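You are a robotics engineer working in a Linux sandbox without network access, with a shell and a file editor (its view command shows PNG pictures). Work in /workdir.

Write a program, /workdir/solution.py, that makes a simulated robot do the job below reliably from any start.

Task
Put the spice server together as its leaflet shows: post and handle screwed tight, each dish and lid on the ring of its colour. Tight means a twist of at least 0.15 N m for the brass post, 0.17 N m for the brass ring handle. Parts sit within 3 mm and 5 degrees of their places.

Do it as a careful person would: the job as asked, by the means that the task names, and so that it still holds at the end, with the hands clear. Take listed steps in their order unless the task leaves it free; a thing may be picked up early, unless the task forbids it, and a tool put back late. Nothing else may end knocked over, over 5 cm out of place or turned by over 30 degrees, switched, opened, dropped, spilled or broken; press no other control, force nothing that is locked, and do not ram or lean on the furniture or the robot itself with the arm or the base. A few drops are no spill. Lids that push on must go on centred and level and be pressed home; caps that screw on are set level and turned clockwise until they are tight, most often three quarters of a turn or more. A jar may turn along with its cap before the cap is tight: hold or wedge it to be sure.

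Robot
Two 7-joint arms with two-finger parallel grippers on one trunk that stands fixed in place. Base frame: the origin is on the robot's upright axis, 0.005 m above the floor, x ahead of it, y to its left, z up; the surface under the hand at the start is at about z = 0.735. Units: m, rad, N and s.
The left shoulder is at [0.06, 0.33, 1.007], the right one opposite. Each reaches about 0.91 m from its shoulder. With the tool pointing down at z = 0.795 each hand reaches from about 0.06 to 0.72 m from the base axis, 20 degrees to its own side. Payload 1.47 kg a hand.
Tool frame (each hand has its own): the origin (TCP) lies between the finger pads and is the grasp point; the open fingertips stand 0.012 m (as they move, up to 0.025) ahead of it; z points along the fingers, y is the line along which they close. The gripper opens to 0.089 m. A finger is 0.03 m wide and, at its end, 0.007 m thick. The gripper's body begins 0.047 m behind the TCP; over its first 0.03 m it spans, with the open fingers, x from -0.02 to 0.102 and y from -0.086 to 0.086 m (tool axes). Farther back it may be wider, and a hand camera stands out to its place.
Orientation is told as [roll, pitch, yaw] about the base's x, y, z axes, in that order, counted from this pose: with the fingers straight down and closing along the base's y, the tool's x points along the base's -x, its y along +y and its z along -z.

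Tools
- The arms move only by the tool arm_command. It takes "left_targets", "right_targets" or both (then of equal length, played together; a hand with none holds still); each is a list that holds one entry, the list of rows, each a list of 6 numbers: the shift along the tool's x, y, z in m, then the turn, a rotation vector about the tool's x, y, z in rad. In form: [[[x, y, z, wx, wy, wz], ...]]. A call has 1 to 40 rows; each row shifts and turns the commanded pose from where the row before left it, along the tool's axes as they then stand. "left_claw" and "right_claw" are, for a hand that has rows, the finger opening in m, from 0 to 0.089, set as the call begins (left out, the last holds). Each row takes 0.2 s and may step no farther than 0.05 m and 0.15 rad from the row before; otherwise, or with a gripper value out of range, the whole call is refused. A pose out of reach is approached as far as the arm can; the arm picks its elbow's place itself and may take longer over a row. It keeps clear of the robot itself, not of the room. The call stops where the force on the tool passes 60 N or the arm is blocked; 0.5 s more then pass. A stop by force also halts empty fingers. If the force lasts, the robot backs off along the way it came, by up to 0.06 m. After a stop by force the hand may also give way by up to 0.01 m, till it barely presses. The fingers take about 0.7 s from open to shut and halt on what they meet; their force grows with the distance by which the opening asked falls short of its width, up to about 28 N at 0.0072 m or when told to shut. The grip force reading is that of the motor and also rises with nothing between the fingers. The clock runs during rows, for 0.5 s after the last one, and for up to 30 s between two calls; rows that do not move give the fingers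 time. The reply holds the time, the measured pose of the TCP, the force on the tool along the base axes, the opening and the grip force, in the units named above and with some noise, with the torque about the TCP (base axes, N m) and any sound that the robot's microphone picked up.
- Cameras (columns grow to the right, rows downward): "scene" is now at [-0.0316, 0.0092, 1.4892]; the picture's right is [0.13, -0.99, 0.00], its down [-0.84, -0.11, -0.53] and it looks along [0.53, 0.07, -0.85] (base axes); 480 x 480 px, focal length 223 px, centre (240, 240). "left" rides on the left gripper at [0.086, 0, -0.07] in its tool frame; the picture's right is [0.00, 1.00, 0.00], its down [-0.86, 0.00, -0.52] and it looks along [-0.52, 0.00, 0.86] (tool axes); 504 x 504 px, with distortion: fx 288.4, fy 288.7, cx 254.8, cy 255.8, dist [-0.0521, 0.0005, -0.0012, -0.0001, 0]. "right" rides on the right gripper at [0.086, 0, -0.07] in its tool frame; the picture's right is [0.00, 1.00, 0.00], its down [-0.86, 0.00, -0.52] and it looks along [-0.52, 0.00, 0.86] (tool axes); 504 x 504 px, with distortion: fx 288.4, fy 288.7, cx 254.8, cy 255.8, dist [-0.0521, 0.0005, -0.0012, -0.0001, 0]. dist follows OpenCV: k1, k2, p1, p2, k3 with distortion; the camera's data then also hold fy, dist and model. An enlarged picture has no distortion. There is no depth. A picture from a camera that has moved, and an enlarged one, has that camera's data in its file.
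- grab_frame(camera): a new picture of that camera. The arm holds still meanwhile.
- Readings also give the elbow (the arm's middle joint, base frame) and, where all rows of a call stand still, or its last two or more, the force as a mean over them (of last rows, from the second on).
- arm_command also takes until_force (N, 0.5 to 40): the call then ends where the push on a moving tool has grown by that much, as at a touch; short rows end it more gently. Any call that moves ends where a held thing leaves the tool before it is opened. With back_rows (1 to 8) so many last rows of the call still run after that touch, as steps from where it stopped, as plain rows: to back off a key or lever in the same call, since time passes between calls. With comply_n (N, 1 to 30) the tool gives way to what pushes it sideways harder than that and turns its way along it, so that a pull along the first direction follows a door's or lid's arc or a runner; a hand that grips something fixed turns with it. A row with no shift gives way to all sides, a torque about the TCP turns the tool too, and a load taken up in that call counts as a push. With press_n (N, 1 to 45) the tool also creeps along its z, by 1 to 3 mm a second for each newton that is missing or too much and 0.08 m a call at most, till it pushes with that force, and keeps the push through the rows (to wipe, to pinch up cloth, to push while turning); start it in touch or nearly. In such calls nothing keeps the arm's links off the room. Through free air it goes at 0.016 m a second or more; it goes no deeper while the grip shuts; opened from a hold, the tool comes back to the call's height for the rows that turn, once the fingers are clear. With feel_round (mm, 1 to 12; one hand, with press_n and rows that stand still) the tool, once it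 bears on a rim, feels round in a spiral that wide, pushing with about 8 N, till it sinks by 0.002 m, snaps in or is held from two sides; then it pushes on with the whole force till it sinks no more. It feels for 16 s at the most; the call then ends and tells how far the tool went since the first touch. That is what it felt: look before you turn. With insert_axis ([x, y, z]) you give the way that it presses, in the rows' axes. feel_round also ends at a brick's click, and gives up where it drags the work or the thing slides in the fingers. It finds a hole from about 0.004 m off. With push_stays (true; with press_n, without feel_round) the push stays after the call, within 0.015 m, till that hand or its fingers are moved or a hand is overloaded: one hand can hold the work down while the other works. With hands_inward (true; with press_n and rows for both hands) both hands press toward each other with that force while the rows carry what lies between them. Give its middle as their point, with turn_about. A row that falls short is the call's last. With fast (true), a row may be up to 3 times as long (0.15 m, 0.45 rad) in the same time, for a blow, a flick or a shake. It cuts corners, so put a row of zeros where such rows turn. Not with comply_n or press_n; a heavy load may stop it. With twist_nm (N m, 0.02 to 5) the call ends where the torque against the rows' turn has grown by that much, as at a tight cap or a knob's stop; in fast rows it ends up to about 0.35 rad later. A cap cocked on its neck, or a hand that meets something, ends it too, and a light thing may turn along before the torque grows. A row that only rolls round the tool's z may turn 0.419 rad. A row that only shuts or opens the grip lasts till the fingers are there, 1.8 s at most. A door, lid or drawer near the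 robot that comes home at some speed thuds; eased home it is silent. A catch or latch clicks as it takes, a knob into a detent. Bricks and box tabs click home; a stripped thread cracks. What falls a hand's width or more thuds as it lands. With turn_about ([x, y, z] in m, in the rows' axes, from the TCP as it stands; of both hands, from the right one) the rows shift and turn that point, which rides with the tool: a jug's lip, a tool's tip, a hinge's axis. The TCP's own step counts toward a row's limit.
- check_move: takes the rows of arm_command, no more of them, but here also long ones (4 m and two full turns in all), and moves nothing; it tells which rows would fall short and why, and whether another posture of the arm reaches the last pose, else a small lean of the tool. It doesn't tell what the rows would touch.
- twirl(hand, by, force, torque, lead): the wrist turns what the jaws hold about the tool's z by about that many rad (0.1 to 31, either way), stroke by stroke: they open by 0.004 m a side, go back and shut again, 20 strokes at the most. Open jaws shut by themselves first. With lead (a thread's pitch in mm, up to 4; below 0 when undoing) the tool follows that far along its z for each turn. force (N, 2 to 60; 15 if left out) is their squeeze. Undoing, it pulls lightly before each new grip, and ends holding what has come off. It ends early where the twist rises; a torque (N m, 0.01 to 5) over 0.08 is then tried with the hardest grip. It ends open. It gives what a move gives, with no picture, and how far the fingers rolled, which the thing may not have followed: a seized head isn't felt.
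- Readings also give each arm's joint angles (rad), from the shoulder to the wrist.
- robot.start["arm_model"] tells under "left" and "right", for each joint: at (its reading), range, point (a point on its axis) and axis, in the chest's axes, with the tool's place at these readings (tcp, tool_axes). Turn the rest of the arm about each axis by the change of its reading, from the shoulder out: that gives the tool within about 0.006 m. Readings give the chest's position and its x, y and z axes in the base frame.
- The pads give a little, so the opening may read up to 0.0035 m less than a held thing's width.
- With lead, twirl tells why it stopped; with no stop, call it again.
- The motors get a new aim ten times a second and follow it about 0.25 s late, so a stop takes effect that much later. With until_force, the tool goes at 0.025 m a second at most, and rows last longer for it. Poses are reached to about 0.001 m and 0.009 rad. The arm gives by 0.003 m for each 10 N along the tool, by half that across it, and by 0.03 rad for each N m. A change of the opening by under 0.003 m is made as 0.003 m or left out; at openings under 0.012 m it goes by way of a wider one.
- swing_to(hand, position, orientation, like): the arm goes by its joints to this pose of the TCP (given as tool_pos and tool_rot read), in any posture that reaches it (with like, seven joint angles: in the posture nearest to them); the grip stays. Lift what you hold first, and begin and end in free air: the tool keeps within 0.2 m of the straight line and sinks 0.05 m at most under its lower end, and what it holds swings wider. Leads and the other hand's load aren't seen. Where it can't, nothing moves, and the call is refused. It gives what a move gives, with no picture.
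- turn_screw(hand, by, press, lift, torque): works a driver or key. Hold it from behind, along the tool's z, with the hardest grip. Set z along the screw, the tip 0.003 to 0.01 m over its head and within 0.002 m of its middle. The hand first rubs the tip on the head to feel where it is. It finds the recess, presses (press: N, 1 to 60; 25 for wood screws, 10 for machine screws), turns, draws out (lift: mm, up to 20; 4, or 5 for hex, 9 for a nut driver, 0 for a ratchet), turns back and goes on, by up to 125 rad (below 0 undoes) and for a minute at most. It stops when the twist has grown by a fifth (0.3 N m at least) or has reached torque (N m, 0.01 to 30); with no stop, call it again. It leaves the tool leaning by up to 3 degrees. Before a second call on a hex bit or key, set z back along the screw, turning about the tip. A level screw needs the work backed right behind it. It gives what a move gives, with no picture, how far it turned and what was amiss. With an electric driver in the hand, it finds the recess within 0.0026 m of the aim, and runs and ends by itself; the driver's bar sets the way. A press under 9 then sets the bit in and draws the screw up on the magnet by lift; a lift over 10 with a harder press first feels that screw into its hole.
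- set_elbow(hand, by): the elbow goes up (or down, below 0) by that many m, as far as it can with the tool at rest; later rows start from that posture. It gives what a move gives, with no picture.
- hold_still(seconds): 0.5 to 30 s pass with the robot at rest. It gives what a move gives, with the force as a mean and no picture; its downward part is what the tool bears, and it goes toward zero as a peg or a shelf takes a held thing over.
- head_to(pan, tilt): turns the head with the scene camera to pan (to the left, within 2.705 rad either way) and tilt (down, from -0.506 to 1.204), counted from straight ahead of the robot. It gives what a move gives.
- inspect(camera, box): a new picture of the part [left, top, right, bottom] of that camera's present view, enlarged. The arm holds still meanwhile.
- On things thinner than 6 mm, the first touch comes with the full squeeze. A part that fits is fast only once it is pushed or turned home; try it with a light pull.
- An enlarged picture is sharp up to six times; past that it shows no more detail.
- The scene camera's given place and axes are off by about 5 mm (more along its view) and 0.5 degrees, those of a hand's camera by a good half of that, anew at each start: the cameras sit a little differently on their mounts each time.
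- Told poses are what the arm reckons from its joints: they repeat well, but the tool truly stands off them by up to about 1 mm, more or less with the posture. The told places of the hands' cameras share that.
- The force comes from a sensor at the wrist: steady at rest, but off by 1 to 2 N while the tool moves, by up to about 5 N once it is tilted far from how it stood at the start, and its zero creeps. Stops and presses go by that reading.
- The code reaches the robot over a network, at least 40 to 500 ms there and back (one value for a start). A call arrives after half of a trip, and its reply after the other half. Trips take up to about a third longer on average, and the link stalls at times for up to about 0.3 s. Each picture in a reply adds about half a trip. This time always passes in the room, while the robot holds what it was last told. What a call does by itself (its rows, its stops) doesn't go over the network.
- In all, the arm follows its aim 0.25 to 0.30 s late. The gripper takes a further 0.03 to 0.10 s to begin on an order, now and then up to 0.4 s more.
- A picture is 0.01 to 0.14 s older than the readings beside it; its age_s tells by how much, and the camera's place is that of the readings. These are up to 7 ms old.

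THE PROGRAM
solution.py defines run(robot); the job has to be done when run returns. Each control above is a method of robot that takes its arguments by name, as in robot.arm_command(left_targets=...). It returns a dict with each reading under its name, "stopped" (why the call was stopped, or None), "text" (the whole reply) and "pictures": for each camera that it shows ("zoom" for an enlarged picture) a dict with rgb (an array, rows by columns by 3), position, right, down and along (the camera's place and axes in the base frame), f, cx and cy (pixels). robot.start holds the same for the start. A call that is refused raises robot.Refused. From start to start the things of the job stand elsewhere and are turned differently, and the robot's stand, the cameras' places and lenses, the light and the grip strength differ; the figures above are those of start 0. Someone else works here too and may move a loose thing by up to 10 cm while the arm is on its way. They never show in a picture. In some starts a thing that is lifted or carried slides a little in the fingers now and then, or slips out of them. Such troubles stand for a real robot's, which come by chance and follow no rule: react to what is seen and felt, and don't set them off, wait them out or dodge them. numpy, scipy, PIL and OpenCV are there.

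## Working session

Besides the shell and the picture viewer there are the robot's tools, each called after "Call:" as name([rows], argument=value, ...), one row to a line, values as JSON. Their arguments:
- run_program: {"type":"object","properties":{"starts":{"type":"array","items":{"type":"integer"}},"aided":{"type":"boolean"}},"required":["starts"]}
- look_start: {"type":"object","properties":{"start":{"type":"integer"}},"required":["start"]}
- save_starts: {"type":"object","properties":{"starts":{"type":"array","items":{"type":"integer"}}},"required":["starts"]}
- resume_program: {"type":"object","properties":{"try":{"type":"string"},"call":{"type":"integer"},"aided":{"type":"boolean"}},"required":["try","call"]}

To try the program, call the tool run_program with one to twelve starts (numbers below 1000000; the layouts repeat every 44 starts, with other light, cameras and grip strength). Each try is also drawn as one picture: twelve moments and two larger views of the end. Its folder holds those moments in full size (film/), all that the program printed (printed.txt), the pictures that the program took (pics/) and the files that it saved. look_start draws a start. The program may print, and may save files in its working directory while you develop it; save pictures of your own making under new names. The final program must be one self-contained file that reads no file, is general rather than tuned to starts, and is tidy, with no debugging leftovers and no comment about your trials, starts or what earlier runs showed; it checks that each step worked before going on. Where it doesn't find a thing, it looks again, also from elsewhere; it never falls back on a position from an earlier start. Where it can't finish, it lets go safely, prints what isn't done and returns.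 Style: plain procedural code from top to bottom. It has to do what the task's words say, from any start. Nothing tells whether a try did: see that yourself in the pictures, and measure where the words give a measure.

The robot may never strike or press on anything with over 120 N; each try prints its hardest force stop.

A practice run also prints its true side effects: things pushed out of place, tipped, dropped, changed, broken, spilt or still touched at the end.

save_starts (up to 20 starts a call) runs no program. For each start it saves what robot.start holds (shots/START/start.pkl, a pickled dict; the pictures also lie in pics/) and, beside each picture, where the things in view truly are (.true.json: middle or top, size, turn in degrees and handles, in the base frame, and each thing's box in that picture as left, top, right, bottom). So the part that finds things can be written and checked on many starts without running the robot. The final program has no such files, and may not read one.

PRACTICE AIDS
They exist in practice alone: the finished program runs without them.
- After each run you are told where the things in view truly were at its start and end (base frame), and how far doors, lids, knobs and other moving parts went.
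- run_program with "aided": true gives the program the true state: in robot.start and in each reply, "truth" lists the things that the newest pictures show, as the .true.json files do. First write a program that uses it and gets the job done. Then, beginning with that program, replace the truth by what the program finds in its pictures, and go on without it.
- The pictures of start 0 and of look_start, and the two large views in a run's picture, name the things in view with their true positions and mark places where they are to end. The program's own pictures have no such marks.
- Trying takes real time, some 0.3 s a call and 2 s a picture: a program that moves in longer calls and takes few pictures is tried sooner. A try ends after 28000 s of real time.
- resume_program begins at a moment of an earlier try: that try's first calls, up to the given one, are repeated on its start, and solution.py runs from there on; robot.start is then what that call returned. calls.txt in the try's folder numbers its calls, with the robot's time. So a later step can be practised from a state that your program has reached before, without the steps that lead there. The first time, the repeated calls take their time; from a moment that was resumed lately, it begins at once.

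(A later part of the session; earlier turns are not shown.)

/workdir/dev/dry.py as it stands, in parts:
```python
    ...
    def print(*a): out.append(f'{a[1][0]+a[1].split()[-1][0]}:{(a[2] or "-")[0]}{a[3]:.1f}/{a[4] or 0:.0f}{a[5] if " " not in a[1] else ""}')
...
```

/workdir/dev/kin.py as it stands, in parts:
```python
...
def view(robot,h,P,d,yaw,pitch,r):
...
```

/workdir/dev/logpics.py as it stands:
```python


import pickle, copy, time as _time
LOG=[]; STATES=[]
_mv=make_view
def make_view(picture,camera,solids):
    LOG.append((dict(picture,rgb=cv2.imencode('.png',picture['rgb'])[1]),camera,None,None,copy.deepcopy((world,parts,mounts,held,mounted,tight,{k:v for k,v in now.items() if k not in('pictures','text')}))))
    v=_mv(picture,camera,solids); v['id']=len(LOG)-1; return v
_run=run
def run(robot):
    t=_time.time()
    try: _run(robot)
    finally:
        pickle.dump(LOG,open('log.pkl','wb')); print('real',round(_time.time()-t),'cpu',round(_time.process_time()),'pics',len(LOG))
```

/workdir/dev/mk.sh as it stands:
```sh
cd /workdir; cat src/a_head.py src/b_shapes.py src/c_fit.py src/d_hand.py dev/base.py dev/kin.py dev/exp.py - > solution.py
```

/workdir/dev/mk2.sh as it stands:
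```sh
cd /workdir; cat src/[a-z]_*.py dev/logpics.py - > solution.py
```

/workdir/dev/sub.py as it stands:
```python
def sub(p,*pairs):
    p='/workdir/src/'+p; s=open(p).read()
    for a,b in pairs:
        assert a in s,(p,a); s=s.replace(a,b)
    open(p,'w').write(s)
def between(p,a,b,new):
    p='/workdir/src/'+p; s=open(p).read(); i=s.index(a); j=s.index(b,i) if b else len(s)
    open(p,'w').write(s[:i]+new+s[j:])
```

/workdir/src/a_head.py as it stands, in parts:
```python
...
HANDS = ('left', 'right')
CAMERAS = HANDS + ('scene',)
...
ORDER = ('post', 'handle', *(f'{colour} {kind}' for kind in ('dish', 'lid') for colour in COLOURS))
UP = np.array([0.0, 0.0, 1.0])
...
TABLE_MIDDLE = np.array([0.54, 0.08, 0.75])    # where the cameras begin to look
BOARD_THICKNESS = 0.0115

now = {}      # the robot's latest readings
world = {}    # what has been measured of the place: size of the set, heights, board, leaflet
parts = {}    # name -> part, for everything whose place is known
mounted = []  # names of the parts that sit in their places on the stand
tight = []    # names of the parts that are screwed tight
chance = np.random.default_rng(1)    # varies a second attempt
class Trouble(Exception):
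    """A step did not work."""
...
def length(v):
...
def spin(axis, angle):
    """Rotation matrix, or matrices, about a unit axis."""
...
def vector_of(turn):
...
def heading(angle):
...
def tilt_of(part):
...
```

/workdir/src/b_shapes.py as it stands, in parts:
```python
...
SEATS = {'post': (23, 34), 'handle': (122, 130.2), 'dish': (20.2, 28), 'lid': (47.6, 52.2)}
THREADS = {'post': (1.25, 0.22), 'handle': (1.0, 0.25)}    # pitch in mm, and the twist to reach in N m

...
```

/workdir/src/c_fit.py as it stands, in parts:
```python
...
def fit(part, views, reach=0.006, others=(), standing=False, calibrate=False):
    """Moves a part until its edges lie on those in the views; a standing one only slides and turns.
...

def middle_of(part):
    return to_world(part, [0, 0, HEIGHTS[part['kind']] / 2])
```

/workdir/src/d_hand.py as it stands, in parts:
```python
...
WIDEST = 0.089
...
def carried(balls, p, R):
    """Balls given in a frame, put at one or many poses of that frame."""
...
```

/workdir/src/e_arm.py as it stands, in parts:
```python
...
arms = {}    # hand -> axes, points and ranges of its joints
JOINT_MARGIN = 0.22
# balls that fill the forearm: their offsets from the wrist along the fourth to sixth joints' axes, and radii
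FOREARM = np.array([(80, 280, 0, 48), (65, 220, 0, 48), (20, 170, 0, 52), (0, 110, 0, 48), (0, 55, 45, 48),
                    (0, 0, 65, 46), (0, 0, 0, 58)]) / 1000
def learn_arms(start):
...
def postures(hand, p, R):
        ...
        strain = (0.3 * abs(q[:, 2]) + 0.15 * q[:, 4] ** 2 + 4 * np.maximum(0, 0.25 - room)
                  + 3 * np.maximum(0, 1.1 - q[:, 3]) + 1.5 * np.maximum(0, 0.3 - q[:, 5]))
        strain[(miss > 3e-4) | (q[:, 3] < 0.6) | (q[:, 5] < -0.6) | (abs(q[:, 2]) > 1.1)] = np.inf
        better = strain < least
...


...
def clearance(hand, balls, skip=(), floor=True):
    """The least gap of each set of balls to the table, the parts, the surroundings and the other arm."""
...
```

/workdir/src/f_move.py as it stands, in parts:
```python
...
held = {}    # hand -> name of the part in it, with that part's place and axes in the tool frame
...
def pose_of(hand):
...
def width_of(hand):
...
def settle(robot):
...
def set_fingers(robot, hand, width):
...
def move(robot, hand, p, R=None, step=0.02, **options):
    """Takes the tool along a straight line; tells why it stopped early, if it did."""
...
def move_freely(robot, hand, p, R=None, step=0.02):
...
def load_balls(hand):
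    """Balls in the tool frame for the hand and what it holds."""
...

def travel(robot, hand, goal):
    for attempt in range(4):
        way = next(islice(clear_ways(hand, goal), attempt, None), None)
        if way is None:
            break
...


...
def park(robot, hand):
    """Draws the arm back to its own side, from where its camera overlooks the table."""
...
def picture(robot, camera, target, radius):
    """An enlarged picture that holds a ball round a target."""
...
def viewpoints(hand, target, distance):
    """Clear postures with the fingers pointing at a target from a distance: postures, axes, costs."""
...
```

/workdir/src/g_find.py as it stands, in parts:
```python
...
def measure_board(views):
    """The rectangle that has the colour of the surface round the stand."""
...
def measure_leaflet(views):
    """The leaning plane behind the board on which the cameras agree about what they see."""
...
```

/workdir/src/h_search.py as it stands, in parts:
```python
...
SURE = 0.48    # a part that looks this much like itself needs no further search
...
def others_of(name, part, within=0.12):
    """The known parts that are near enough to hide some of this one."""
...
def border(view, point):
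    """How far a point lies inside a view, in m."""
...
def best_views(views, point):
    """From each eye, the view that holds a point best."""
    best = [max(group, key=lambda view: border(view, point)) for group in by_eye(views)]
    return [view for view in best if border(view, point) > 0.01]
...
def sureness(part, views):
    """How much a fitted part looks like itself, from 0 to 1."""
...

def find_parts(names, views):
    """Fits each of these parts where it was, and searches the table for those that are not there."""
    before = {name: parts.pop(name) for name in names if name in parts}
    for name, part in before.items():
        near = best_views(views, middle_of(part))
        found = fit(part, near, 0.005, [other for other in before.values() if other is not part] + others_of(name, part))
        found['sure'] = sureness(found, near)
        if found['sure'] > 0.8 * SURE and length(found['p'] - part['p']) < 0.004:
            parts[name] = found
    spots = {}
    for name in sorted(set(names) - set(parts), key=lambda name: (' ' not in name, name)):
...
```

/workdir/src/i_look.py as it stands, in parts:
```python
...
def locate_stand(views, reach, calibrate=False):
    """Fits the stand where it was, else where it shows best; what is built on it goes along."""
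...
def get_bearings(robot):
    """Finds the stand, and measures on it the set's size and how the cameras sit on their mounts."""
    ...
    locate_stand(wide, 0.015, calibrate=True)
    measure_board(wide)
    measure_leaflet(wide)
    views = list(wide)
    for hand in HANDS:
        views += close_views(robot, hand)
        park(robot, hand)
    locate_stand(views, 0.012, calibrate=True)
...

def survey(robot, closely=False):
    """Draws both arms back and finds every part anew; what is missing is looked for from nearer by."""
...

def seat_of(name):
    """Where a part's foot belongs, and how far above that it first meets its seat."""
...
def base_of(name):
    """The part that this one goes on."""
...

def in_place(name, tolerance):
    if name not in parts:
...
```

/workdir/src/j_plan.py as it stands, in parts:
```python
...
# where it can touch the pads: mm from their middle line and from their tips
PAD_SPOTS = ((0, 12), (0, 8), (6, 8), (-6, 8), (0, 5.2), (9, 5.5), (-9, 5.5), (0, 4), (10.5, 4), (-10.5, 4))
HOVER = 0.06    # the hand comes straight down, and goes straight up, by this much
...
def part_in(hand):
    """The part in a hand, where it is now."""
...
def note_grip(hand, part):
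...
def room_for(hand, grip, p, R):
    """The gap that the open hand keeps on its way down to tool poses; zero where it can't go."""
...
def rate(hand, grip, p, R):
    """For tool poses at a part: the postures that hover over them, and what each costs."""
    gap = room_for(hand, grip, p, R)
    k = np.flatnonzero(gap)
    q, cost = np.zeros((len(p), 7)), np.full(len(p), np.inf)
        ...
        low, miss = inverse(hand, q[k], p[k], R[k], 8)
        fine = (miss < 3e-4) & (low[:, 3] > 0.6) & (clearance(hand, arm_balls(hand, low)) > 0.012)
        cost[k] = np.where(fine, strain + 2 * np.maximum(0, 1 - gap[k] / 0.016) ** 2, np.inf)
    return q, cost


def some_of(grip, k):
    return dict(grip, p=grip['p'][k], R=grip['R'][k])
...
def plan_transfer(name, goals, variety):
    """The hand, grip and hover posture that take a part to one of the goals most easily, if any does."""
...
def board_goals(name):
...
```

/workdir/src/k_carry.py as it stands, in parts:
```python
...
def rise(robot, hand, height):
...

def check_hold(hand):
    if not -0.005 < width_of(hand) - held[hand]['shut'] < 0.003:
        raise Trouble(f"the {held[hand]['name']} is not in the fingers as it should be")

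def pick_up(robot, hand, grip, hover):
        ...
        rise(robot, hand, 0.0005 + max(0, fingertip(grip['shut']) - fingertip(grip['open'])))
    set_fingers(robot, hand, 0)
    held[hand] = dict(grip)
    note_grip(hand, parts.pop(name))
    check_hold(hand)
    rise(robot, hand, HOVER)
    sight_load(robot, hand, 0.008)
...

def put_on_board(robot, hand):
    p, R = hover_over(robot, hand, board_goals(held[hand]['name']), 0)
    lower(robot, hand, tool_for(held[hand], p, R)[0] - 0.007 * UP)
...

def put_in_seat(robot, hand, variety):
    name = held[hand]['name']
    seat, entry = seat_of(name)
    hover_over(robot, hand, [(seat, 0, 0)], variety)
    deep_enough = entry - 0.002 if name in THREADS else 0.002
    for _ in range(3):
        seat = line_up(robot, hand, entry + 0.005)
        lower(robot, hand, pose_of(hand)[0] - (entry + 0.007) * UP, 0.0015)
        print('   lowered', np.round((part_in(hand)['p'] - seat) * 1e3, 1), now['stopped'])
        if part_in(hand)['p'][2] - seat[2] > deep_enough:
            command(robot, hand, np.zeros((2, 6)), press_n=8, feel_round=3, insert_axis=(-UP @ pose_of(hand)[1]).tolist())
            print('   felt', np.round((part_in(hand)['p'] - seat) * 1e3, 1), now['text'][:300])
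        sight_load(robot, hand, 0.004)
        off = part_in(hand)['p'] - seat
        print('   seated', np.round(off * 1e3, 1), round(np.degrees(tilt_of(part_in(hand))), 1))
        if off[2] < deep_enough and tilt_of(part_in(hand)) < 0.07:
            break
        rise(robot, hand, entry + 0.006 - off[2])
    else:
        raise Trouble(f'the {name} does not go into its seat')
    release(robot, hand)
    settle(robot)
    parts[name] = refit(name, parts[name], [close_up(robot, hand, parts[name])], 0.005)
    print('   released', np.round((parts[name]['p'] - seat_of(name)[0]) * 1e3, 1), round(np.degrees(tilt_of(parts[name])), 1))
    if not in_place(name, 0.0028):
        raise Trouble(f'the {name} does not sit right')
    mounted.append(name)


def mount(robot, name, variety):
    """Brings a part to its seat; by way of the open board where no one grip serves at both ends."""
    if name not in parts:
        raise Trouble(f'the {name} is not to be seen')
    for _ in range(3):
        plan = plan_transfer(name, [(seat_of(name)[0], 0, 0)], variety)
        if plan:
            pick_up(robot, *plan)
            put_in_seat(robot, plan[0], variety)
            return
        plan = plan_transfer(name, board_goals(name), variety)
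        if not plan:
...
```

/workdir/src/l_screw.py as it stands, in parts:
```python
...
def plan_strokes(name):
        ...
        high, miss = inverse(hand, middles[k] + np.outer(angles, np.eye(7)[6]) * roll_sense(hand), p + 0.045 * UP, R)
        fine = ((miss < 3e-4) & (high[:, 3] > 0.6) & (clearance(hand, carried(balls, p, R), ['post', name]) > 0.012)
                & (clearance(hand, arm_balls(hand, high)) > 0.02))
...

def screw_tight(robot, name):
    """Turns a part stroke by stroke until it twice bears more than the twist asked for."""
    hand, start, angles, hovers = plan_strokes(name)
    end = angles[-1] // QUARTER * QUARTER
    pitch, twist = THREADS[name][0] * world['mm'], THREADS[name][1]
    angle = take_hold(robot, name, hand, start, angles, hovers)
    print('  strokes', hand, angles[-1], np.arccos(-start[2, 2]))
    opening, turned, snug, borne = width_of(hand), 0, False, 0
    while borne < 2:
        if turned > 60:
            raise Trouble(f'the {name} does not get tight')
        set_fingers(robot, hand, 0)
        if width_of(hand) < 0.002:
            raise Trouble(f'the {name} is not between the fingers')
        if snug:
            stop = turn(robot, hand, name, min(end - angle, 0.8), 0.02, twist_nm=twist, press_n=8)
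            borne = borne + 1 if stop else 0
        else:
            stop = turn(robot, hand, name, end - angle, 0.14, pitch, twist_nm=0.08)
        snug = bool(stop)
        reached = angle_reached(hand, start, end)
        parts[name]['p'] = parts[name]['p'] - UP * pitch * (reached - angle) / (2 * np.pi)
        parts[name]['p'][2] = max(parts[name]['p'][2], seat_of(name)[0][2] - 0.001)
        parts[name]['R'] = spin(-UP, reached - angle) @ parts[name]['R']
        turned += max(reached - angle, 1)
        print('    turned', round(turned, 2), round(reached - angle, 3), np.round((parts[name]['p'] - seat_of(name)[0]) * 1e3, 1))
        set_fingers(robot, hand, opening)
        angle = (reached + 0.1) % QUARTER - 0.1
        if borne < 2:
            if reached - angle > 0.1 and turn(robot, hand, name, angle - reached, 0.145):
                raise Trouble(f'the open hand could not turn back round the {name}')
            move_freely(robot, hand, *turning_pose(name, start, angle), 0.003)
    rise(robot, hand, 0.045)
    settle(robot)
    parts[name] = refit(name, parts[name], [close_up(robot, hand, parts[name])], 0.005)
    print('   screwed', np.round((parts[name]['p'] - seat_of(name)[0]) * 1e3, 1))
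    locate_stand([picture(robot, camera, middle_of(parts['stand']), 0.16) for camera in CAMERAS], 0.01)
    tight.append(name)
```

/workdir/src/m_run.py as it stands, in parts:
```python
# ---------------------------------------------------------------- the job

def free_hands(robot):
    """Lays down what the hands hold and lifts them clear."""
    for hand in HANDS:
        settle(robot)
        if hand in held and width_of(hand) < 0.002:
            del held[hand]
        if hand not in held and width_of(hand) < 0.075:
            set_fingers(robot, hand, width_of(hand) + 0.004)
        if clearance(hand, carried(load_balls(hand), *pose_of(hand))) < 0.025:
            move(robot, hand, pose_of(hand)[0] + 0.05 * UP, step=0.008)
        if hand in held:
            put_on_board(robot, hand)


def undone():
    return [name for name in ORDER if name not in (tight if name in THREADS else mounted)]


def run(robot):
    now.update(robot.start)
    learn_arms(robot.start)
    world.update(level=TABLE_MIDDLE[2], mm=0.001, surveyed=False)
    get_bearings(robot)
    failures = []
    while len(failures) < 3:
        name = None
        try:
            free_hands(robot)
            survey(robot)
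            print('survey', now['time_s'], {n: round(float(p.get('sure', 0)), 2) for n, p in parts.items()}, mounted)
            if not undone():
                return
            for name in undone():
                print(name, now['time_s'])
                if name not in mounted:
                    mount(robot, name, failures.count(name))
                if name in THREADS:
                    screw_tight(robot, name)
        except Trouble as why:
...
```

```bash
cd /workdir
python3 - <<'E'
exec(open('dev/sub.py').read())
sub('e_arm.py',("JOINT_MARGIN = 0.22\n","JOINT_MARGIN = 0.22\nLEAST_BEND = 0.78    # of the elbow; the arm is at full stretch at about half of that\n"),
 ("3 * np.maximum(0, 1.1 - q[:, 3])","3 * np.maximum(0, 1.25 - q[:, 3])"),("(q[:, 3] < 0.6)","(q[:, 3] < LEAST_BEND)"))
sub('j_plan.py',("(low[:, 3] > 0.6)","(low[:, 3] > LEAST_BEND)"),
 ("PAD_SPOTS = ((0, 12), (0, 8), (6, 8), (-6, 8), (0, 5.2), (9, 5.5), (-9, 5.5), (0, 4), (10.5, 4), (-10.5, 4))",
  "PAD_SPOTS = ((0, 12), (0, 8), (6, 8), (-6, 8), (0, 5.2), (9, 5.5), (-9, 5.5), (0, 4), (10.5, 4), (-10.5, 4),\n             (11.7, 3.3), (-11.7, 3.3))"),
 ("    gap = room_for(hand, grip, p, R)\n    k =","    gap = room_for(hand, grip, p, R) * (R[:, 2, 2] < 0.1)\n    k ="),
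 ("    return q, cost\n\n\ndef some_of","    return q, cost + 6 * np.maximum(0, R[:, 2, 2] + 0.3)\n\n\ndef some_of"))
sub('f_move.py',("        travel(robot, hand, goal)\n        set_fingers(robot, hand, WIDEST)\n","        travel(robot, hand, goal)\n    if hand not in held and width_of(hand) < WIDEST - 0.005:\n        set_fingers(robot, hand, WIDEST)\n"))
sub('h_search.py',("max(group, key=lambda view: border(view, point))","max(group, key=lambda view: (min(border(view, point), 0.06), view['f']))"))
between('h_search.py','def find_parts','    spots = {}','''def find_parts(names, views):
    """Fits each of these parts where it was, and searches the table for those that are not there."""
    for name in [name for name in names if name in parts]:
        part = parts[name]
        near = best_views(views, middle_of(part))
        parts[name] = found = fit_nearby(part, near, 0.005, others_of(name, part))
        found['sure'] = max(sureness(found, near), SURE * in_place(name) * looks_right(found))
        if found['sure'] < 0.7 * SURE or length(found['p'] - part['p']) > 0.005:
            del parts[name]
''')
sub('c_fit.py',("def middle_of(part):",'''def fit_nearby(part, views, reach, others, standing=False):
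    """Fits a part where it is thought to be, else within reach of there."""
    found = fit(part, views, 0.002, others, standing)
    if found['match'] < 0.88:
        return max(found, fit(part, views, reach, others, standing), key=lambda one: one['match'])
    return found


def looks_right(part):
    return part['score'] > 0.35 and part['match'] > 0.5 and part['coat'] > 0.5


def middle_of(part):'''))
between('i_look.py','def survey','def seat_of','''def stand_views(robot):
    return [picture(robot, camera, middle_of(parts['stand']) + 0.04 * UP, 0.15) for camera in CAMERAS]


def near_views(robot, halves):
    """Pictures of the table from nearer by and from other sides."""
    views = []
    world['surveyed'] = False
    for hand, half in zip(HANDS, halves):
        for shift in (-0.1, 0.12) * (hand not in held):
            target = half + shift * world['board']['R'][:, 0]
            q, _, cost = viewpoints(hand, target, 0.24)
            if len(q):
                travel(robot, hand, q[np.argmin(cost + chance.random(len(q)))])
                settle(robot)
                views.append(picture(robot, hand, target, 0.3))
        park(robot, hand)
    return views


def survey(robot, doubted=None):
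    """Draws both arms back and finds every part anew; one that is missing or doubted is looked for from nearer by."""
    for hand in HANDS:
        park(robot, hand)
    settle(robot)
    board = world['board']
    halves = [board['p'] + board['R'] @ [0.02, side * 0.17, 0] for side in (1, -1)]
    views = [picture(robot, camera, half, 0.28) for camera in CAMERAS for half in halves]
    locate_stand(views, 0.006)
    measure_board(views)
    if mounted:
        views += stand_views(robot)
    fixed = tight + [base_of(name) for name in ORDER if name in parts and base_of(name) in mounted
                     and length(parts[name]['p'] - seat_of(name)[0]) < 0.02]
    names = [name for name in ORDER if name not in fixed and name not in [grip['name'] for grip in held.values()]]
    find_parts(names, views)
    if doubted in names and not in_place(doubted):
        parts.pop(doubted, None)
    if any(name not in parts or parts[name]['sure'] < 0.7 * SURE for name in names):
        find_parts(names, views + near_views(robot, halves))
    world['surveyed'] = True
    mounted[:] = [name for name in ORDER if name in fixed or in_place(name)]


''')
between('i_look.py','def in_place',None,'''def in_place(name):
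    """Whether a part sits in its seat; one with a thread may still stand high."""
    if name not in parts:
        return False
    seat, entry = seat_of(name)
    off = parts[name]['p'] - seat
    highest = entry - 0.001 if name in THREADS else 0.002
    return length(off[:2]) < 0.0027 and -0.003 < off[2] < highest and tilt_of(parts[name]) < np.radians(4)


def refit(name, part, views, reach, standing=False, hiding=()):
    found = fit_nearby(part, views, reach, others_of(name, part) + list(hiding), standing)
    print('    refit', name, *np.round([found[k] for k in ('score', 'match', 'coat', 'seen')], 2), np.round(1e3 * (found['p'] - part['p']), 1), round(np.degrees(length(vector_of(found['R'] @ part['R'].T))), 1), views[-1]['id'])
    if not looks_right(found):
        raise Trouble(f'the {name} is not where it was')
    return found


''')
sub('i_look.py',("    measure_board(wide)\n    measure_leaflet(wide)\n\n\n","    measure_board(wide)\n    measure_leaflet(wide)\n    world['calibrated'] = True\n\n\n"))
sub('k_carry.py',("""    set_fingers(robot, hand, 0)
    held[hand] = dict(grip)
    note_grip(hand, parts.pop(name))
    check_hold(hand)
""","""    set_fingers(robot, hand, 0)
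    check_hold(hand, grip)
    held[hand] = dict(grip)
    note_grip(hand, parts.pop(name))
"""),("""def check_hold(hand):
    if not -0.005 < width_of(hand) - held[hand]['shut'] < 0.003:
        raise Trouble(f"the {held[hand]['name']} is not in the fingers as it should be")""","""def check_hold(hand, grip):
    if not -0.005 < width_of(hand) - grip['shut'] < 0.003:
        print('    width', width_of(hand), grip['shut'], now['text'][-200:])
        raise Trouble(f"the {grip['name']} is not in the fingers as it should be")"""),
("    check_hold(hand)\n","    check_hold(hand, held[hand])\n"))
between('k_carry.py','def put_in_seat',None,'''def put_in_seat(robot, hand, variety):
    """Sets a threaded part on its stud with a light push, any other in its seat without one."""
    name = held[hand]['name']
    seat, entry = seat_of(name)
    hover_over(robot, hand, [(seat, 0, 0)], variety)
    deep_enough = entry - 0.002 if name in THREADS else 0.0025
    for attempt in range(4):
        seat = line_up(robot, hand, entry + 0.005)
        aim = seat + 0.0007 * UP + min(attempt + variety, 2) * 0.0005 * heading(chance.uniform(0, 2 * np.pi))
        move_freely(robot, hand, pose_of(hand)[0] + aim + (entry + 0.002) * UP - part_in(hand)['p'], step=0.002)
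        lower(robot, hand, pose_of(hand)[0] + aim - part_in(hand)['p'], 0.0012)
        print('   lowered', np.round((part_in(hand)['p'] - seat) * 1e3, 1), bool(now['stopped']))
        sight_load(robot, hand, 0.005)
        height = part_in(hand)['p'][2] - seat[2]
        print('   seated', np.round((part_in(hand)['p'] - seat) * 1e3, 1), round(np.degrees(tilt_of(part_in(hand))), 1))
        if height < deep_enough and tilt_of(part_in(hand)) < 0.07:
            release(robot, hand)
            mounted.append(name)
            return
        rise(robot, hand, entry + 0.006 - height)
    raise Trouble(f'the {name} does not go into its seat')


def mount(robot, name, variety):
    """Brings a part to its seat; by way of the open board where no one grip serves at both ends."""
    if name not in parts:
        raise Trouble(f'the {name} is not to be seen')
    plan = plan_transfer(name, [(seat_of(name)[0], 0, 0)], variety)
    if plan:
        pick_up(robot, *plan)
        put_in_seat(robot, plan[0], variety)
        return
    plan = plan_transfer(name, board_goals(name), variety)
    if not plan:
        raise Trouble(f'there is no room to grip the {name}')
    pick_up(robot, *plan)
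    put_on_board(robot, plan[0], variety)


''')
sub('k_carry.py',("""def put_on_board(robot, hand):
    p, R = hover_over(robot, hand, board_goals(held[hand]['name']), 0)""","""def put_on_board(robot, hand, variety=0):
    p, R = hover_over(robot, hand, board_goals(held[hand]['name']), variety)"""))
sub('l_screw.py',("(high[:, 3] > 0.6)","(high[:, 3] > LEAST_BEND + 0.1)"))
between('l_screw.py','def screw_tight',None,'''def screw_tight(robot, name):
    """Turns a part stroke by stroke until it twice bears more than the twist asked for.

    The last strokes press down, so that the stand does not turn along. Where the pads slip round
    the post first, the rest of its twist reaches it through the handle.
    """
    hand, start, angles, hovers = plan_strokes(name)
    end = angles[-1] // QUARTER * QUARTER
    pitch, twist = THREADS[name][0] * world['mm'], THREADS[name][1]
    angle = take_hold(robot, name, hand, start, angles, hovers)
    print('  strokes', hand, angles[-1], np.arccos(-start[2, 2]))
    opening, turned, snug, borne, slipped = width_of(hand), 0, False, 0, 0
    while borne < 2 and not (name == 'post' and slipped > 2):
        if turned > 50 or slipped > 4:
            raise Trouble(f'the {name} does not get tight')
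        if turned:
            back = (angle + 0.1) // QUARTER * QUARTER
            if back and turn(robot, hand, name, -back, 0.145):
                raise Trouble(f'the open hand could not turn back round the {name}')
            angle -= back
            move_freely(robot, hand, *turning_pose(name, start, angle), 0.003)
        idle = now[hand + '_wrist_torque'][2]
        set_fingers(robot, hand, 0)
        if width_of(hand) < 0.002:
            raise Trouble(f'the {name} is not between the fingers')
        if snug:
            stop = turn(robot, hand, name, min(end - angle, 0.8), 0.02, twist_nm=twist, press_n=10 + 3 * slipped)
            snug = bool(stop) or idle - now[hand + '_wrist_torque'][2] > 0.08
            borne, slipped = (borne + 1, slipped) if stop else (0, slipped + snug)
        else:
            snug = bool(turn(robot, hand, name, end - angle, 0.14, pitch, twist_nm=0.08))
        gone = angle_reached(hand, start, end) - angle
        angle, turned = angle + gone, turned + max(gone, 1)
        sink = min(pitch * gone / (2 * np.pi), parts[name]['p'][2] - seat_of(name)[0][2])
        parts[name].update(p=parts[name]['p'] - sink * UP, R=spin(-UP, gone) @ parts[name]['R'])
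        print('    turned', round(turned, 2), round(gone, 3), np.round((parts[name]['p'] - seat_of(name)[0]) * 1e3, 1))
        set_fingers(robot, hand, opening)
    rise(robot, hand, 0.045)
    settle(robot)
    views = stand_views(robot)
    locate_stand(views, 0.01)
    parts[name] = refit(name, dict(parts[name], p=seat_of(name)[0]), tied(views, parts['stand']), 0.005)
    print('   screwed', np.round((parts[name]['p'] - seat_of(name)[0]) * 1e3, 1), round(turned, 1), slipped)
    if not in_place(name) or parts[name]['p'][2] - seat_of(name)[0][2] > 0.0018:
        raise Trouble(f'the {name} is not screwed home')
    tight.append(name)


''')
sub('b_shapes.py',("'handle': (1.0, 0.25)","'handle': (1.0, 0.28)"))
open('src/m_run.py','w').write('''# ---------------------------------------------------------------- the job

def draw_back(robot):
    """Frees the fingers of whatever they don't carry, and lifts the hands clear."""
    settle(robot)
    for hand in HANDS:
        if width_of(hand) < 0.002:
            held.pop(hand, None)
        if hand not in held and 0.002 < width_of(hand) < 0.08 and now[hand + '_grasp_force'] > 5:
            set_fingers(robot, hand, width_of(hand) + 0.008)
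        if clearance(hand, carried(load_balls(hand), *pose_of(hand))) < 0.025:
            move(robot, hand, pose_of(hand)[0] + 0.05 * UP, step=0.008)


def undone():
    return [name for name in ORDER if name not in (tight if name in THREADS else mounted)]


def next_part(attempts):
    """Of the parts in the leaflet's first unfinished step, the one that has been tried least."""
    kind = undone()[0].split()[-1]
    return min((name for name in undone() if name.endswith(kind)), key=attempts.count)


def work_on(robot, name, variety):
    for hand in list(held):
        if held[hand]['name'] != name or held[hand].get('retried'):
            put_on_board(robot, hand, variety)
            return
        held[hand]['retried'] = True
        put_in_seat(robot, hand, variety)
    if name not in mounted:
        mount(robot, name, variety)
    if name in mounted and name in THREADS:
        screw_tight(robot, name)


def give_up(robot):
    """Lays down what the hands hold, if need be right where they are, and draws them back."""
    for careful in (True, False):
        try:
            draw_back(robot)
            for hand in list(held):
                if careful:
                    put_on_board(robot, hand)
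                else:
                    lower(robot, hand, np.append(pose_of(hand)[0][:2], world['level']), 0.005)
                    release(robot, hand)
            for hand in HANDS:
                park(robot, hand)
            break
        except Trouble as why:
            print(f'While letting go: {why}.')
    print('Not done:', ', '.join(undone()) or 'the last check')


def run(robot):
    now.update(robot.start)
    learn_arms(robot.start)
    world.update(level=TABLE_MIDDLE[2], mm=0.001, calibrated=False, surveyed=False)
    attempts, name = [], None
    while attempts.count(name) < MOST_ATTEMPTS:
        doubted, name = name if attempts.count(name) > 1 else None, None
        try:
            draw_back(robot)
            if not world['calibrated']:
                get_bearings(robot)
            survey(robot, doubted)
            print('survey', now['time_s'], *[f"{n[0]}{n.split()[-1][0]}:{float(p.get('sure', 0)):.2f}" for n, p in parts.items() if n not in mounted], *[f"{n[0]}{n.split()[-1][0]}:{np.round((parts[n]['p'] - seat_of(n)[0]) * 1e3, 1)}{np.degrees(tilt_of(parts[n])):.1f}" for n in ORDER if n in parts and length(parts[n]['p'] - seat_of(n)[0]) < .02])
            if not undone():
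                print('The spice server is put together.')
                return
            name = next_part(attempts)
            print(name, now['time_s'])
            work_on(robot, name, attempts.count(name))
        except Trouble as why:
            print(f'Looking again: {why}.')
        attempts.append(name)
    give_up(robot)
''')
sub('a_head.py',("BOARD_THICKNESS = 0.0115\n","BOARD_THICKNESS = 0.0115\nMOST_ATTEMPTS = 4    # at any one part\n"))
E
sed -i 's/^def set_fingers.*/&\ndef print0(*a): pass/' dev/dry.py
(python3 dev/dry.py $(seq 0 21) > /tmp/d1.txt 2>&1 &  python3 dev/dry.py $(seq 22 43) > /tmp/d2.txt 2>&1; wait); cat /tmp/d1.txt /tmp/d2.txt | sed 's/, /-/g'
```

```text
Still running in the background as job /tmp/bash_jobs.1000/e20beae9fc7e (pid 4241).
```

```bash
cd /workdir && cat /tmp/d1.txt /tmp/d2.txt | sed 's/, [0-9]*)/)/g; s/pp://g; s/hh:/h/g; s/[ygb][dl]://g'
```

```text
0 37 -inf/0None r0.8/-65(12) h-inf/0None hr1.1/-52(26) r0.4/-13 l0.4/13 l0.4/-13 r0.2/-13 r0.1/0 l0.4/-26
1 30 r0.9/-65(24) hl2.0/65(36) l0.5/0 l0.6/13 l0.6/-13 l0.1/0 l0.1/13 l0.2/13
2 30 r1.5/-65(25) hl2.1/-65(38) l0.5/-13 l0.5/13 l0.5/-13 r0.1/0 l0.0/0 l0.3/13
3 38 l1.6/78(24) hr2.4/65(36) r1.5/-39 l0.6/13 l1.3/-26 r0.3/-26 r0.1/-13 l2.2/-52
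4 36 -inf/0None l1.6/78(11) hr2.1/-65(39) l0.5/13 l0.4/13 r0.8/-26 l0.1/13 l0.1/13 r0.1/0
5 32 l1.1/-65(25) hl2.1/65(37) l0.6/13 l0.5/-13 l0.5/13 l0.0/0 r0.1/0 r0.1/-13
6 28 l1.0/-52(25) hr2.4/-65(38) l0.8/-26 l0.2/13 l0.5/-13 r0.1/13 r0.1/13 l0.1/0
7 29 r1.1/-65(25) h-inf/0None hl1.2/91(24) l0.5/0 l4.4/-52 l0.5/13 l0.0/0 r0.2/13 r0.1/13
8 30 l1.2/-65(25) hr2.4/65(37) l0.6/-13 l0.7/-13 l0.6/-13 l0.0/0 l0.0/0 r0.0/0
9 25 l1.1/-65(24) hl2.8/-78(35) l0.7/-13 l0.7/-13 l1.7/-39 l0.1/13 l0.1/0 r0.0/0
10 28 l1.9/-65(24) hl2.5/-65(36) r0.7/-13 l0.3/13 l0.5/0 r0.1/0 r0.1/0 r0.5/13
11 35 l1.0/-65(25) hl2.5/78(38) l0.5/13 l2.2/-26 l0.3/-13 l0.1/0 l0.4/-26 r0.2/13
12 30 l5.0/91(25) hr2.2/-52(37) l0.6/0 l0.6/13 l0.5/0 r0.5/-39 r0.2/-13 l0.1/13
13 30 l0.8/-65(26) hl2.1/-65(39) l0.5/-13 l0.4/13 l0.8/-26 l0.1/0 l0.3/-26 l0.1/0
14 30 -inf/0None l1.2/-91(11) hl3.3/-65(39) l0.6/-13 l0.5/-13 l0.5/13 l0.1/0 l0.0/0 r0.1/0
15 24 r1.9/-52(26) h-inf/0None hl1.0/-91(24) l0.2/-13 l0.6/-13 l0.5/-13 l0.1/13 l0.1/0 r0.1/13
16 26 l0.8/-65(27) h-inf/0None hl1.0/-52(25) l0.4/13 l0.5/-13 l0.5/13 r0.9/-52 l0.1/0 r0.1/13
17 32 l1.9/-65(28) hl2.1/-65(41) l0.4/13 l0.4/-13 l0.4/13 l0.4/-26 r0.1/0 l0.1/0
18 48 r3.6/91(26) hl2.5/78(38) l0.5/13 l0.5/13 -inf/0 l0.0/0 r1.3/-65 l0.1/13 r2.1/-65
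19 33 l2.3/-65(26) hl2.8/78(38) l0.5/13 l0.6/0 r0.5/13 l0.1/13 l0.1/-13 r0.1/13
20 42 l2.3/78(26) h-inf/0None hl2.3/-104(25) l0.4/13 l1.2/13 -inf/0 l0.0/0 l0.1/0 l0.1/13 r1.2/-52
21 31 r1.2/-52(24) hl2.4/-65(36) r0.6/0 l0.6/13 l0.6/0 l0.1/0 r0.1/0 r0.6/-13
22 30 l0.7/-52(26) hl1.8/-65(40) l0.5/-13 l0.5/13 l0.5/-13 l0.1/0 l0.1/0 l0.1/0
23 30 l1.4/78(24) hl2.5/78(36) l0.6/-13 l0.6/-13 l0.6/-13 l0.0/0 l0.1/0 r0.0/0
24 31 l1.0/-39(27) hl2.9/78(40) l0.5/-13 l0.5/13 l0.4/-13 r0.1/0 l0.1/0 l0.2/13
25 32 -inf/0None l0.9/-78(10) h-inf/0None h-inf/0None l0.4/-13 l0.6/13 l0.5/0 l0.1/0 r0.1/0 l0.5/-26
26 30 r0.8/-65(24) hl2.0/65(36) l0.6/13 l0.6/0 l0.6/13 r0.2/13 r0.1/0 r0.1/0
27 28 r0.7/-52(26) hl2.4/65(39) l0.5/-13 l2.2/78 l0.5/-13 r0.1/13 l0.1/0 r0.3/-13
28 31 l1.3/-65(24) hl2.2/-65(36) r0.6/-13 l0.6/13 l0.7/-13 r0.2/-13 r0.1/0 l0.7/-26
29 31 l5.0/91(26) h-inf/0None hr1.1/-91(25) l0.4/-13 l0.5/13 l0.8/-26 l0.1/0 l0.1/0 l0.1/0
30 27 l0.8/-52(25) hl6.2/91(38) l0.5/-13 l0.4/-13 l0.3/13 l0.2/-26 r0.1/13 r0.2/0
31 30 l0.9/-65(26) hl2.1/-65(38) l0.6/-13 l0.4/13 l0.5/13 r0.2/13 r0.1/0 r0.1/0
32 29 r1.6/-52(24) hl2.0/65(36) l0.6/13 l1.0/-13 l0.6/0 r0.2/-13 r0.1/0 r0.1/0
33 24 l1.8/78(25) hl2.9/-78(38) l0.5/0 l1.3/-26 l0.5/13 l0.2/-13 l0.1/13 l1.3/-65
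34 31 l0.9/-52(24) hr2.2/-52(36) l0.6/-13 l0.6/-13 l0.6/-13 l0.1/13 l0.1/0 l0.1/0
35 29 l1.8/78(28) hl3.3/-78(41) l0.5/-13 l0.5/13 l0.4/-13 l0.1/13 l0.2/-26 l0.1/-13
36 30 l0.8/-65(25) h-inf/0None hl1.4/-104(24) l0.6/-13 l0.4/0 l0.9/-13 r0.1/0 r0.1/0 r0.4/-26
37 31 l2.1/78(25) hl2.3/-65(37) l0.6/13 l0.5/13 l2.1/0 r0.1/-13 l0.2/13 r1.5/-52
38 32 -inf/0None l1.1/78(11) hr2.1/-65(37) l0.9/0 l0.5/13 l0.6/-13 r0.4/-26 l0.1/13 l0.8/-39
39 27 r3.4/-52(24) hl2.5/-78(36) l0.6/-13 l0.6/13 l0.5/0 r0.1/0 l0.1/0 l0.2/13
40 28 l0.9/-52(27) hl2.8/78(40) l1.1/-39 l0.5/13 l0.4/-13 r0.2/13 l0.1/13 l0.7/-26
41 30 r1.0/-65(26) hl2.0/65(38) l1.0/-26 l0.5/-13 l0.5/-13 l0.1/13 l0.1/-13 l0.1/0
42 31 -inf/0None l2.9/-52(11) hl2.0/-65(39) l0.5/-13 l0.4/13 l0.2/-13 r0.1/0 l0.1/13 l0.2/13
43 34 l1.6/-65(26) h-inf/0None hl1.2/104(24) l2.0/-13 l0.5/13 l1.5/-52 r0.7/-39 r0.2/13 l0.8/-39
```

```bash
cd /workdir && python3 - <<'E'
exec(open('dev/sub.py').read())
sub('m_run.py',("    while attempts.count(name) < MOST_ATTEMPTS:\n","    while attempts.count(None) < MOST_ATTEMPTS:\n"),
("            print(name, now['time_s'])\n","            if attempts.count(name) == MOST_ATTEMPTS:\n                break\n            print(name, now['time_s'])\n"))
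E
cat >> dev/logpics.py <<'E'
import builtins as _b
_lines=[]
def print(*a):
    s=' '.join(map(str,a)); _lines.append(s); open('log.txt','a').write(s+'\n')
    if s.startswith(('Looking','Not done','The spice','While','real')): _b.print(s[:110])
_upd=None
class _Now(dict):
    def update(self,r):
        if r.get('sound') or 'sound' in r.get('text','').lower() or 'heard' in r.get('text','').lower(): print('SOUND',r.get('time_s'),[l for l in r['text'].split('\n') if 'sound' in l.lower() or 'heard' in l.lower()])
        dict.update(self,r)
now=_Now()
E
sh dev/mk2.sh </dev/null
```

```text
(no output)
```

Call:
run_program(starts=[222,225,227,220])

```text
start 222: the program ran to its end; ended at 862 s after 575 calls; force stops 0; side effects: none; picture: runs/024_start222/film.png
truly, at the start (base frame, m): round cedar stand middle [0.519, 0.092, 0.762], turned -80.0 degrees; blue salt dish middle [0.446, 0.287, 0.761], turned -80.0 degrees; small blue cone lid middle [0.645, -0.098, 0.772], turned -44.0 degrees; green cumin dish middle [0.59, 0.262, 0.761], turned -31.0 degrees; small green cone lid middle [0.348, 0.15, 0.772], turned 78.0 degrees; yellow paprika dish middle [0.576, 0.356, 0.761], turned 150.0 degrees; small yellow cone lid middle [0.443, -0.164, 0.772], turned 78.0 degrees; brass post middle [0.357, 0.274, 0.758], turned 54.0 degrees; brass ring handle middle [0.368, -0.048, 0.753], turned -60.0 degrees; grey wooden board middle [0.476, 0.085, 0.739], turned -80.0 degrees; spice server leaflet middle [0.786, 0.209, 0.866], turned -81.0 degrees; crank knob middle [0.7, -0.343, 0.751], turned -79.0 degrees
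truly, at the end (base frame, m): round cedar stand middle [0.521, 0.093, 0.762], turned -102.0 degrees; blue salt dish middle [0.564, 0.14, 0.781], turned -95.0 degrees; small blue cone lid middle [0.565, 0.14, 0.817], turned -104.0 degrees; green cumin dish middle [0.46, 0.106, 0.781], turned -60.0 degrees; small green cone lid middle [0.46, 0.106, 0.817], turned 98.0 degrees; yellow paprika dish middle [0.541, 0.033, 0.781], turned -134.0 degrees; small yellow cone lid middle [0.542, 0.033, 0.817], turned 93.0 degrees; brass post middle [0.521, 0.093, 0.821], turned 158.0 degrees; brass ring handle middle [0.521, 0.093, 0.89], turned -65.0 degrees
Looking again: a move ended early: stopped in row 8 (left hand): the held thing left the tool; the commanded p
Looking again: the yellow lid is not where it was.
The spice server is put together.
real 1057 cpu 123 pics 203

start 225: the program ran to its end; ended at 466 s after 237 calls; force stops 0; side effects: none; picture: runs/024_start225/film.png
truly, at the start (base frame, m): round cedar stand middle [0.581, 0.096, 0.762], turned 0.0 degrees; blue salt dish middle [0.516, 0.345, 0.761], turned -96.0 degrees; small blue cone lid middle [0.656, -0.099, 0.772], turned 10.0 degrees; green cumin dish middle [0.632, 0.299, 0.761], turned 104.0 degrees; small green cone lid middle [0.571, -0.116, 0.772], turned -133.0 degrees; yellow paprika dish middle [0.424, 0.249, 0.761], turned 33.0 degrees; small yellow cone lid middle [0.47, -0.115, 0.772], turned 144.0 degrees; brass post middle [0.514, 0.242, 0.758], turned 130.0 degrees; brass ring handle middle [0.429, 0.105, 0.754], turned -48.0 degrees; grey wooden board middle [0.528, 0.115, 0.739], turned -82.0 degrees
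truly, at the end (base frame, m): round cedar stand middle [0.583, 0.096, 0.762], turned -5.0 degrees; blue salt dish middle [0.516, 0.345, 0.761], turned -96.0 degrees; small blue cone lid middle [0.656, -0.099, 0.772], turned 10.0 degrees; green cumin dish middle [0.632, 0.299, 0.761], turned 104.0 degrees; small green cone lid middle [0.571, -0.116, 0.772], turned -133.0 degrees; yellow paprika dish middle [0.424, 0.249, 0.761], turned 33.0 degrees; small yellow cone lid middle [0.471, -0.115, 0.772], turned 144.0 degrees; brass post middle [0.583, 0.096, 0.821], turned -55.0 degrees; brass ring handle middle [0.429, 0.105, 0.754], turned -48.0 degrees
Looking again: there is no room to grip the handle.
Looking again: there is no room to grip the handle.
Looking again: the handle is not where it was.
Looking again: the handle is not where it was.
Not done: handle, yellow dish, green dish, blue dish, yellow lid, green lid, blue lid
real 747 cpu 287 pics 90

start 227: the program ran to its end; ended at 965 s after 625 calls; force stops 0; side effects: server lid green broken; picture: runs/024_start227/film.png
truly, at the start (base frame, m): round cedar stand middle [0.606, 0.078, 0.777], turned 41.0 degrees; blue salt dish middle [0.518, 0.332, 0.776], turned -63.0 degrees; small blue cone lid middle [0.712, -0.145, 0.787], turned 16.0 degrees; green cumin dish middle [0.696, 0.285, 0.771], turned -78.0 degrees; small green cone lid middle [0.556, -0.171, 0.787], turned 14.0 degrees; yellow paprika dish middle [0.384, 0.266, 0.776], turned -20.0 degrees; small yellow cone lid middle [0.449, -0.076, 0.787], turned -155.0 degrees; brass post middle [0.459, -0.151, 0.773], turned -92.0 degrees; brass ring handle middle [0.367, 0.16, 0.765], turned -53.0 degrees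; grey wooden board middle [0.544, 0.084, 0.754], turned -78.0 degrees
truly, at the end (base frame, m): round cedar stand middle [0.607, 0.078, 0.777], turned 19.0 degrees; blue salt dish middle [0.544, 0.092, 0.796], turned 12.0 degrees; small blue cone lid middle [0.712, -0.145, 0.787], turned 16.0 degrees; green cumin dish middle [0.627, 0.018, 0.796], turned -27.0 degrees; small green cone lid middle [-10.775, 10.465, -59.977], turned -125.0 degrees; yellow paprika dish middle [0.649, 0.126, 0.796], turned 40.0 degrees; small yellow cone lid middle [0.649, 0.126, 0.833], turned -170.0 degrees; brass post middle [0.607, 0.078, 0.837], turned -82.0 degrees; brass ring handle middle [0.607, 0.078, 0.906], turned 163.0 degrees
Looking again: the green dish is not where it was.
Looking again: the green lid can't be set down from this grip.
Looking again: the green lid can't be set down from this grip.
Looking again: the green lid can't be set down from this grip.
Looking again: the green lid can't be set down from this grip.
Looking again: the green lid can't be set down from this grip.
Looking again: the green lid can't be set down from this grip.
Looking again: the green lid can't be set down from this grip.
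Looking again: the green lid can't be set down from this grip.
While letting go: the green lid can't be set down from this grip.
Not done: green lid, blue lid
real 1233 cpu 148 pics 250

start 220: the program ran to its end; ended at 999 s after 620 calls; force stops 0; side effects: none; picture: runs/024_start220/film.png
truly, at the start (base frame, m): round cedar stand middle [0.528, 0.043, 0.765], turned -99.0 degrees; blue salt dish middle [0.509, 0.277, 0.763], turned 26.0 degrees; small blue cone lid middle [0.62, -0.16, 0.775], turned -164.0 degrees; green cumin dish middle [0.597, 0.214, 0.763], turned -57.0 degrees; small green cone lid middle [0.447, -0.18, 0.775], turned 95.0 degrees; yellow paprika dish middle [0.373, 0.148, 0.763], turned 136.0 degrees; small yellow cone lid middle [0.313, -0.145, 0.775], turned 108.0 degrees; brass post middle [0.543, -0.098, 0.761], turned 174.0 degrees; brass ring handle middle [0.662, 0.08, 0.749], turned -99.0 degrees; crank knob middle [0.548, -0.456, 0.751], turned -99.0 degrees; red napkin middle [0.7, -0.302, 0.759], its own corners [[0.76, -0.218, 0.736], [0.682, -0.27, 0.735], [0.669, -0.412, 0.735], [0.759, -0.271, 0.735]], 17% lying open; grey wooden board middle [0.483, 0.049, 0.741], turned -99.0 degrees; hopper cover middle [0.652, -0.467, 0.744], turned -99.0 degrees; mill drawer middle [0.536, -0.55, 0.753], turned -99.0 degrees; spindle sleeve middle [0.746, -0.486, 0.755], turned -99.0 degrees; grinding ring middle [0.657, -0.569, 0.745], turned -99.0 degrees
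truly, at the end (base frame, m): round cedar stand middle [0.531, 0.041, 0.765], turned -110.0 degrees; blue salt dish middle [0.584, 0.086, 0.785], turned 11.0 degrees; small blue cone lid middle [0.584, 0.087, 0.825], turned 80.0 degrees; green cumin dish middle [0.467, 0.065, 0.785], turned -102.0 degrees; small green cone lid middle [0.466, 0.066, 0.825], turned 170.0 degrees; yellow paprika dish middle [0.542, -0.026, 0.785], turned 105.0 degrees; small yellow cone lid middle [0.542, -0.026, 0.825], turned 93.0 degrees; brass post middle [0.531, 0.041, 0.829], turned 119.0 degrees; brass ring handle middle [0.531, 0.041, 0.904], turned 102.0 degrees
The spice server is put together.
real 1199 cpu 132 pics 212
```

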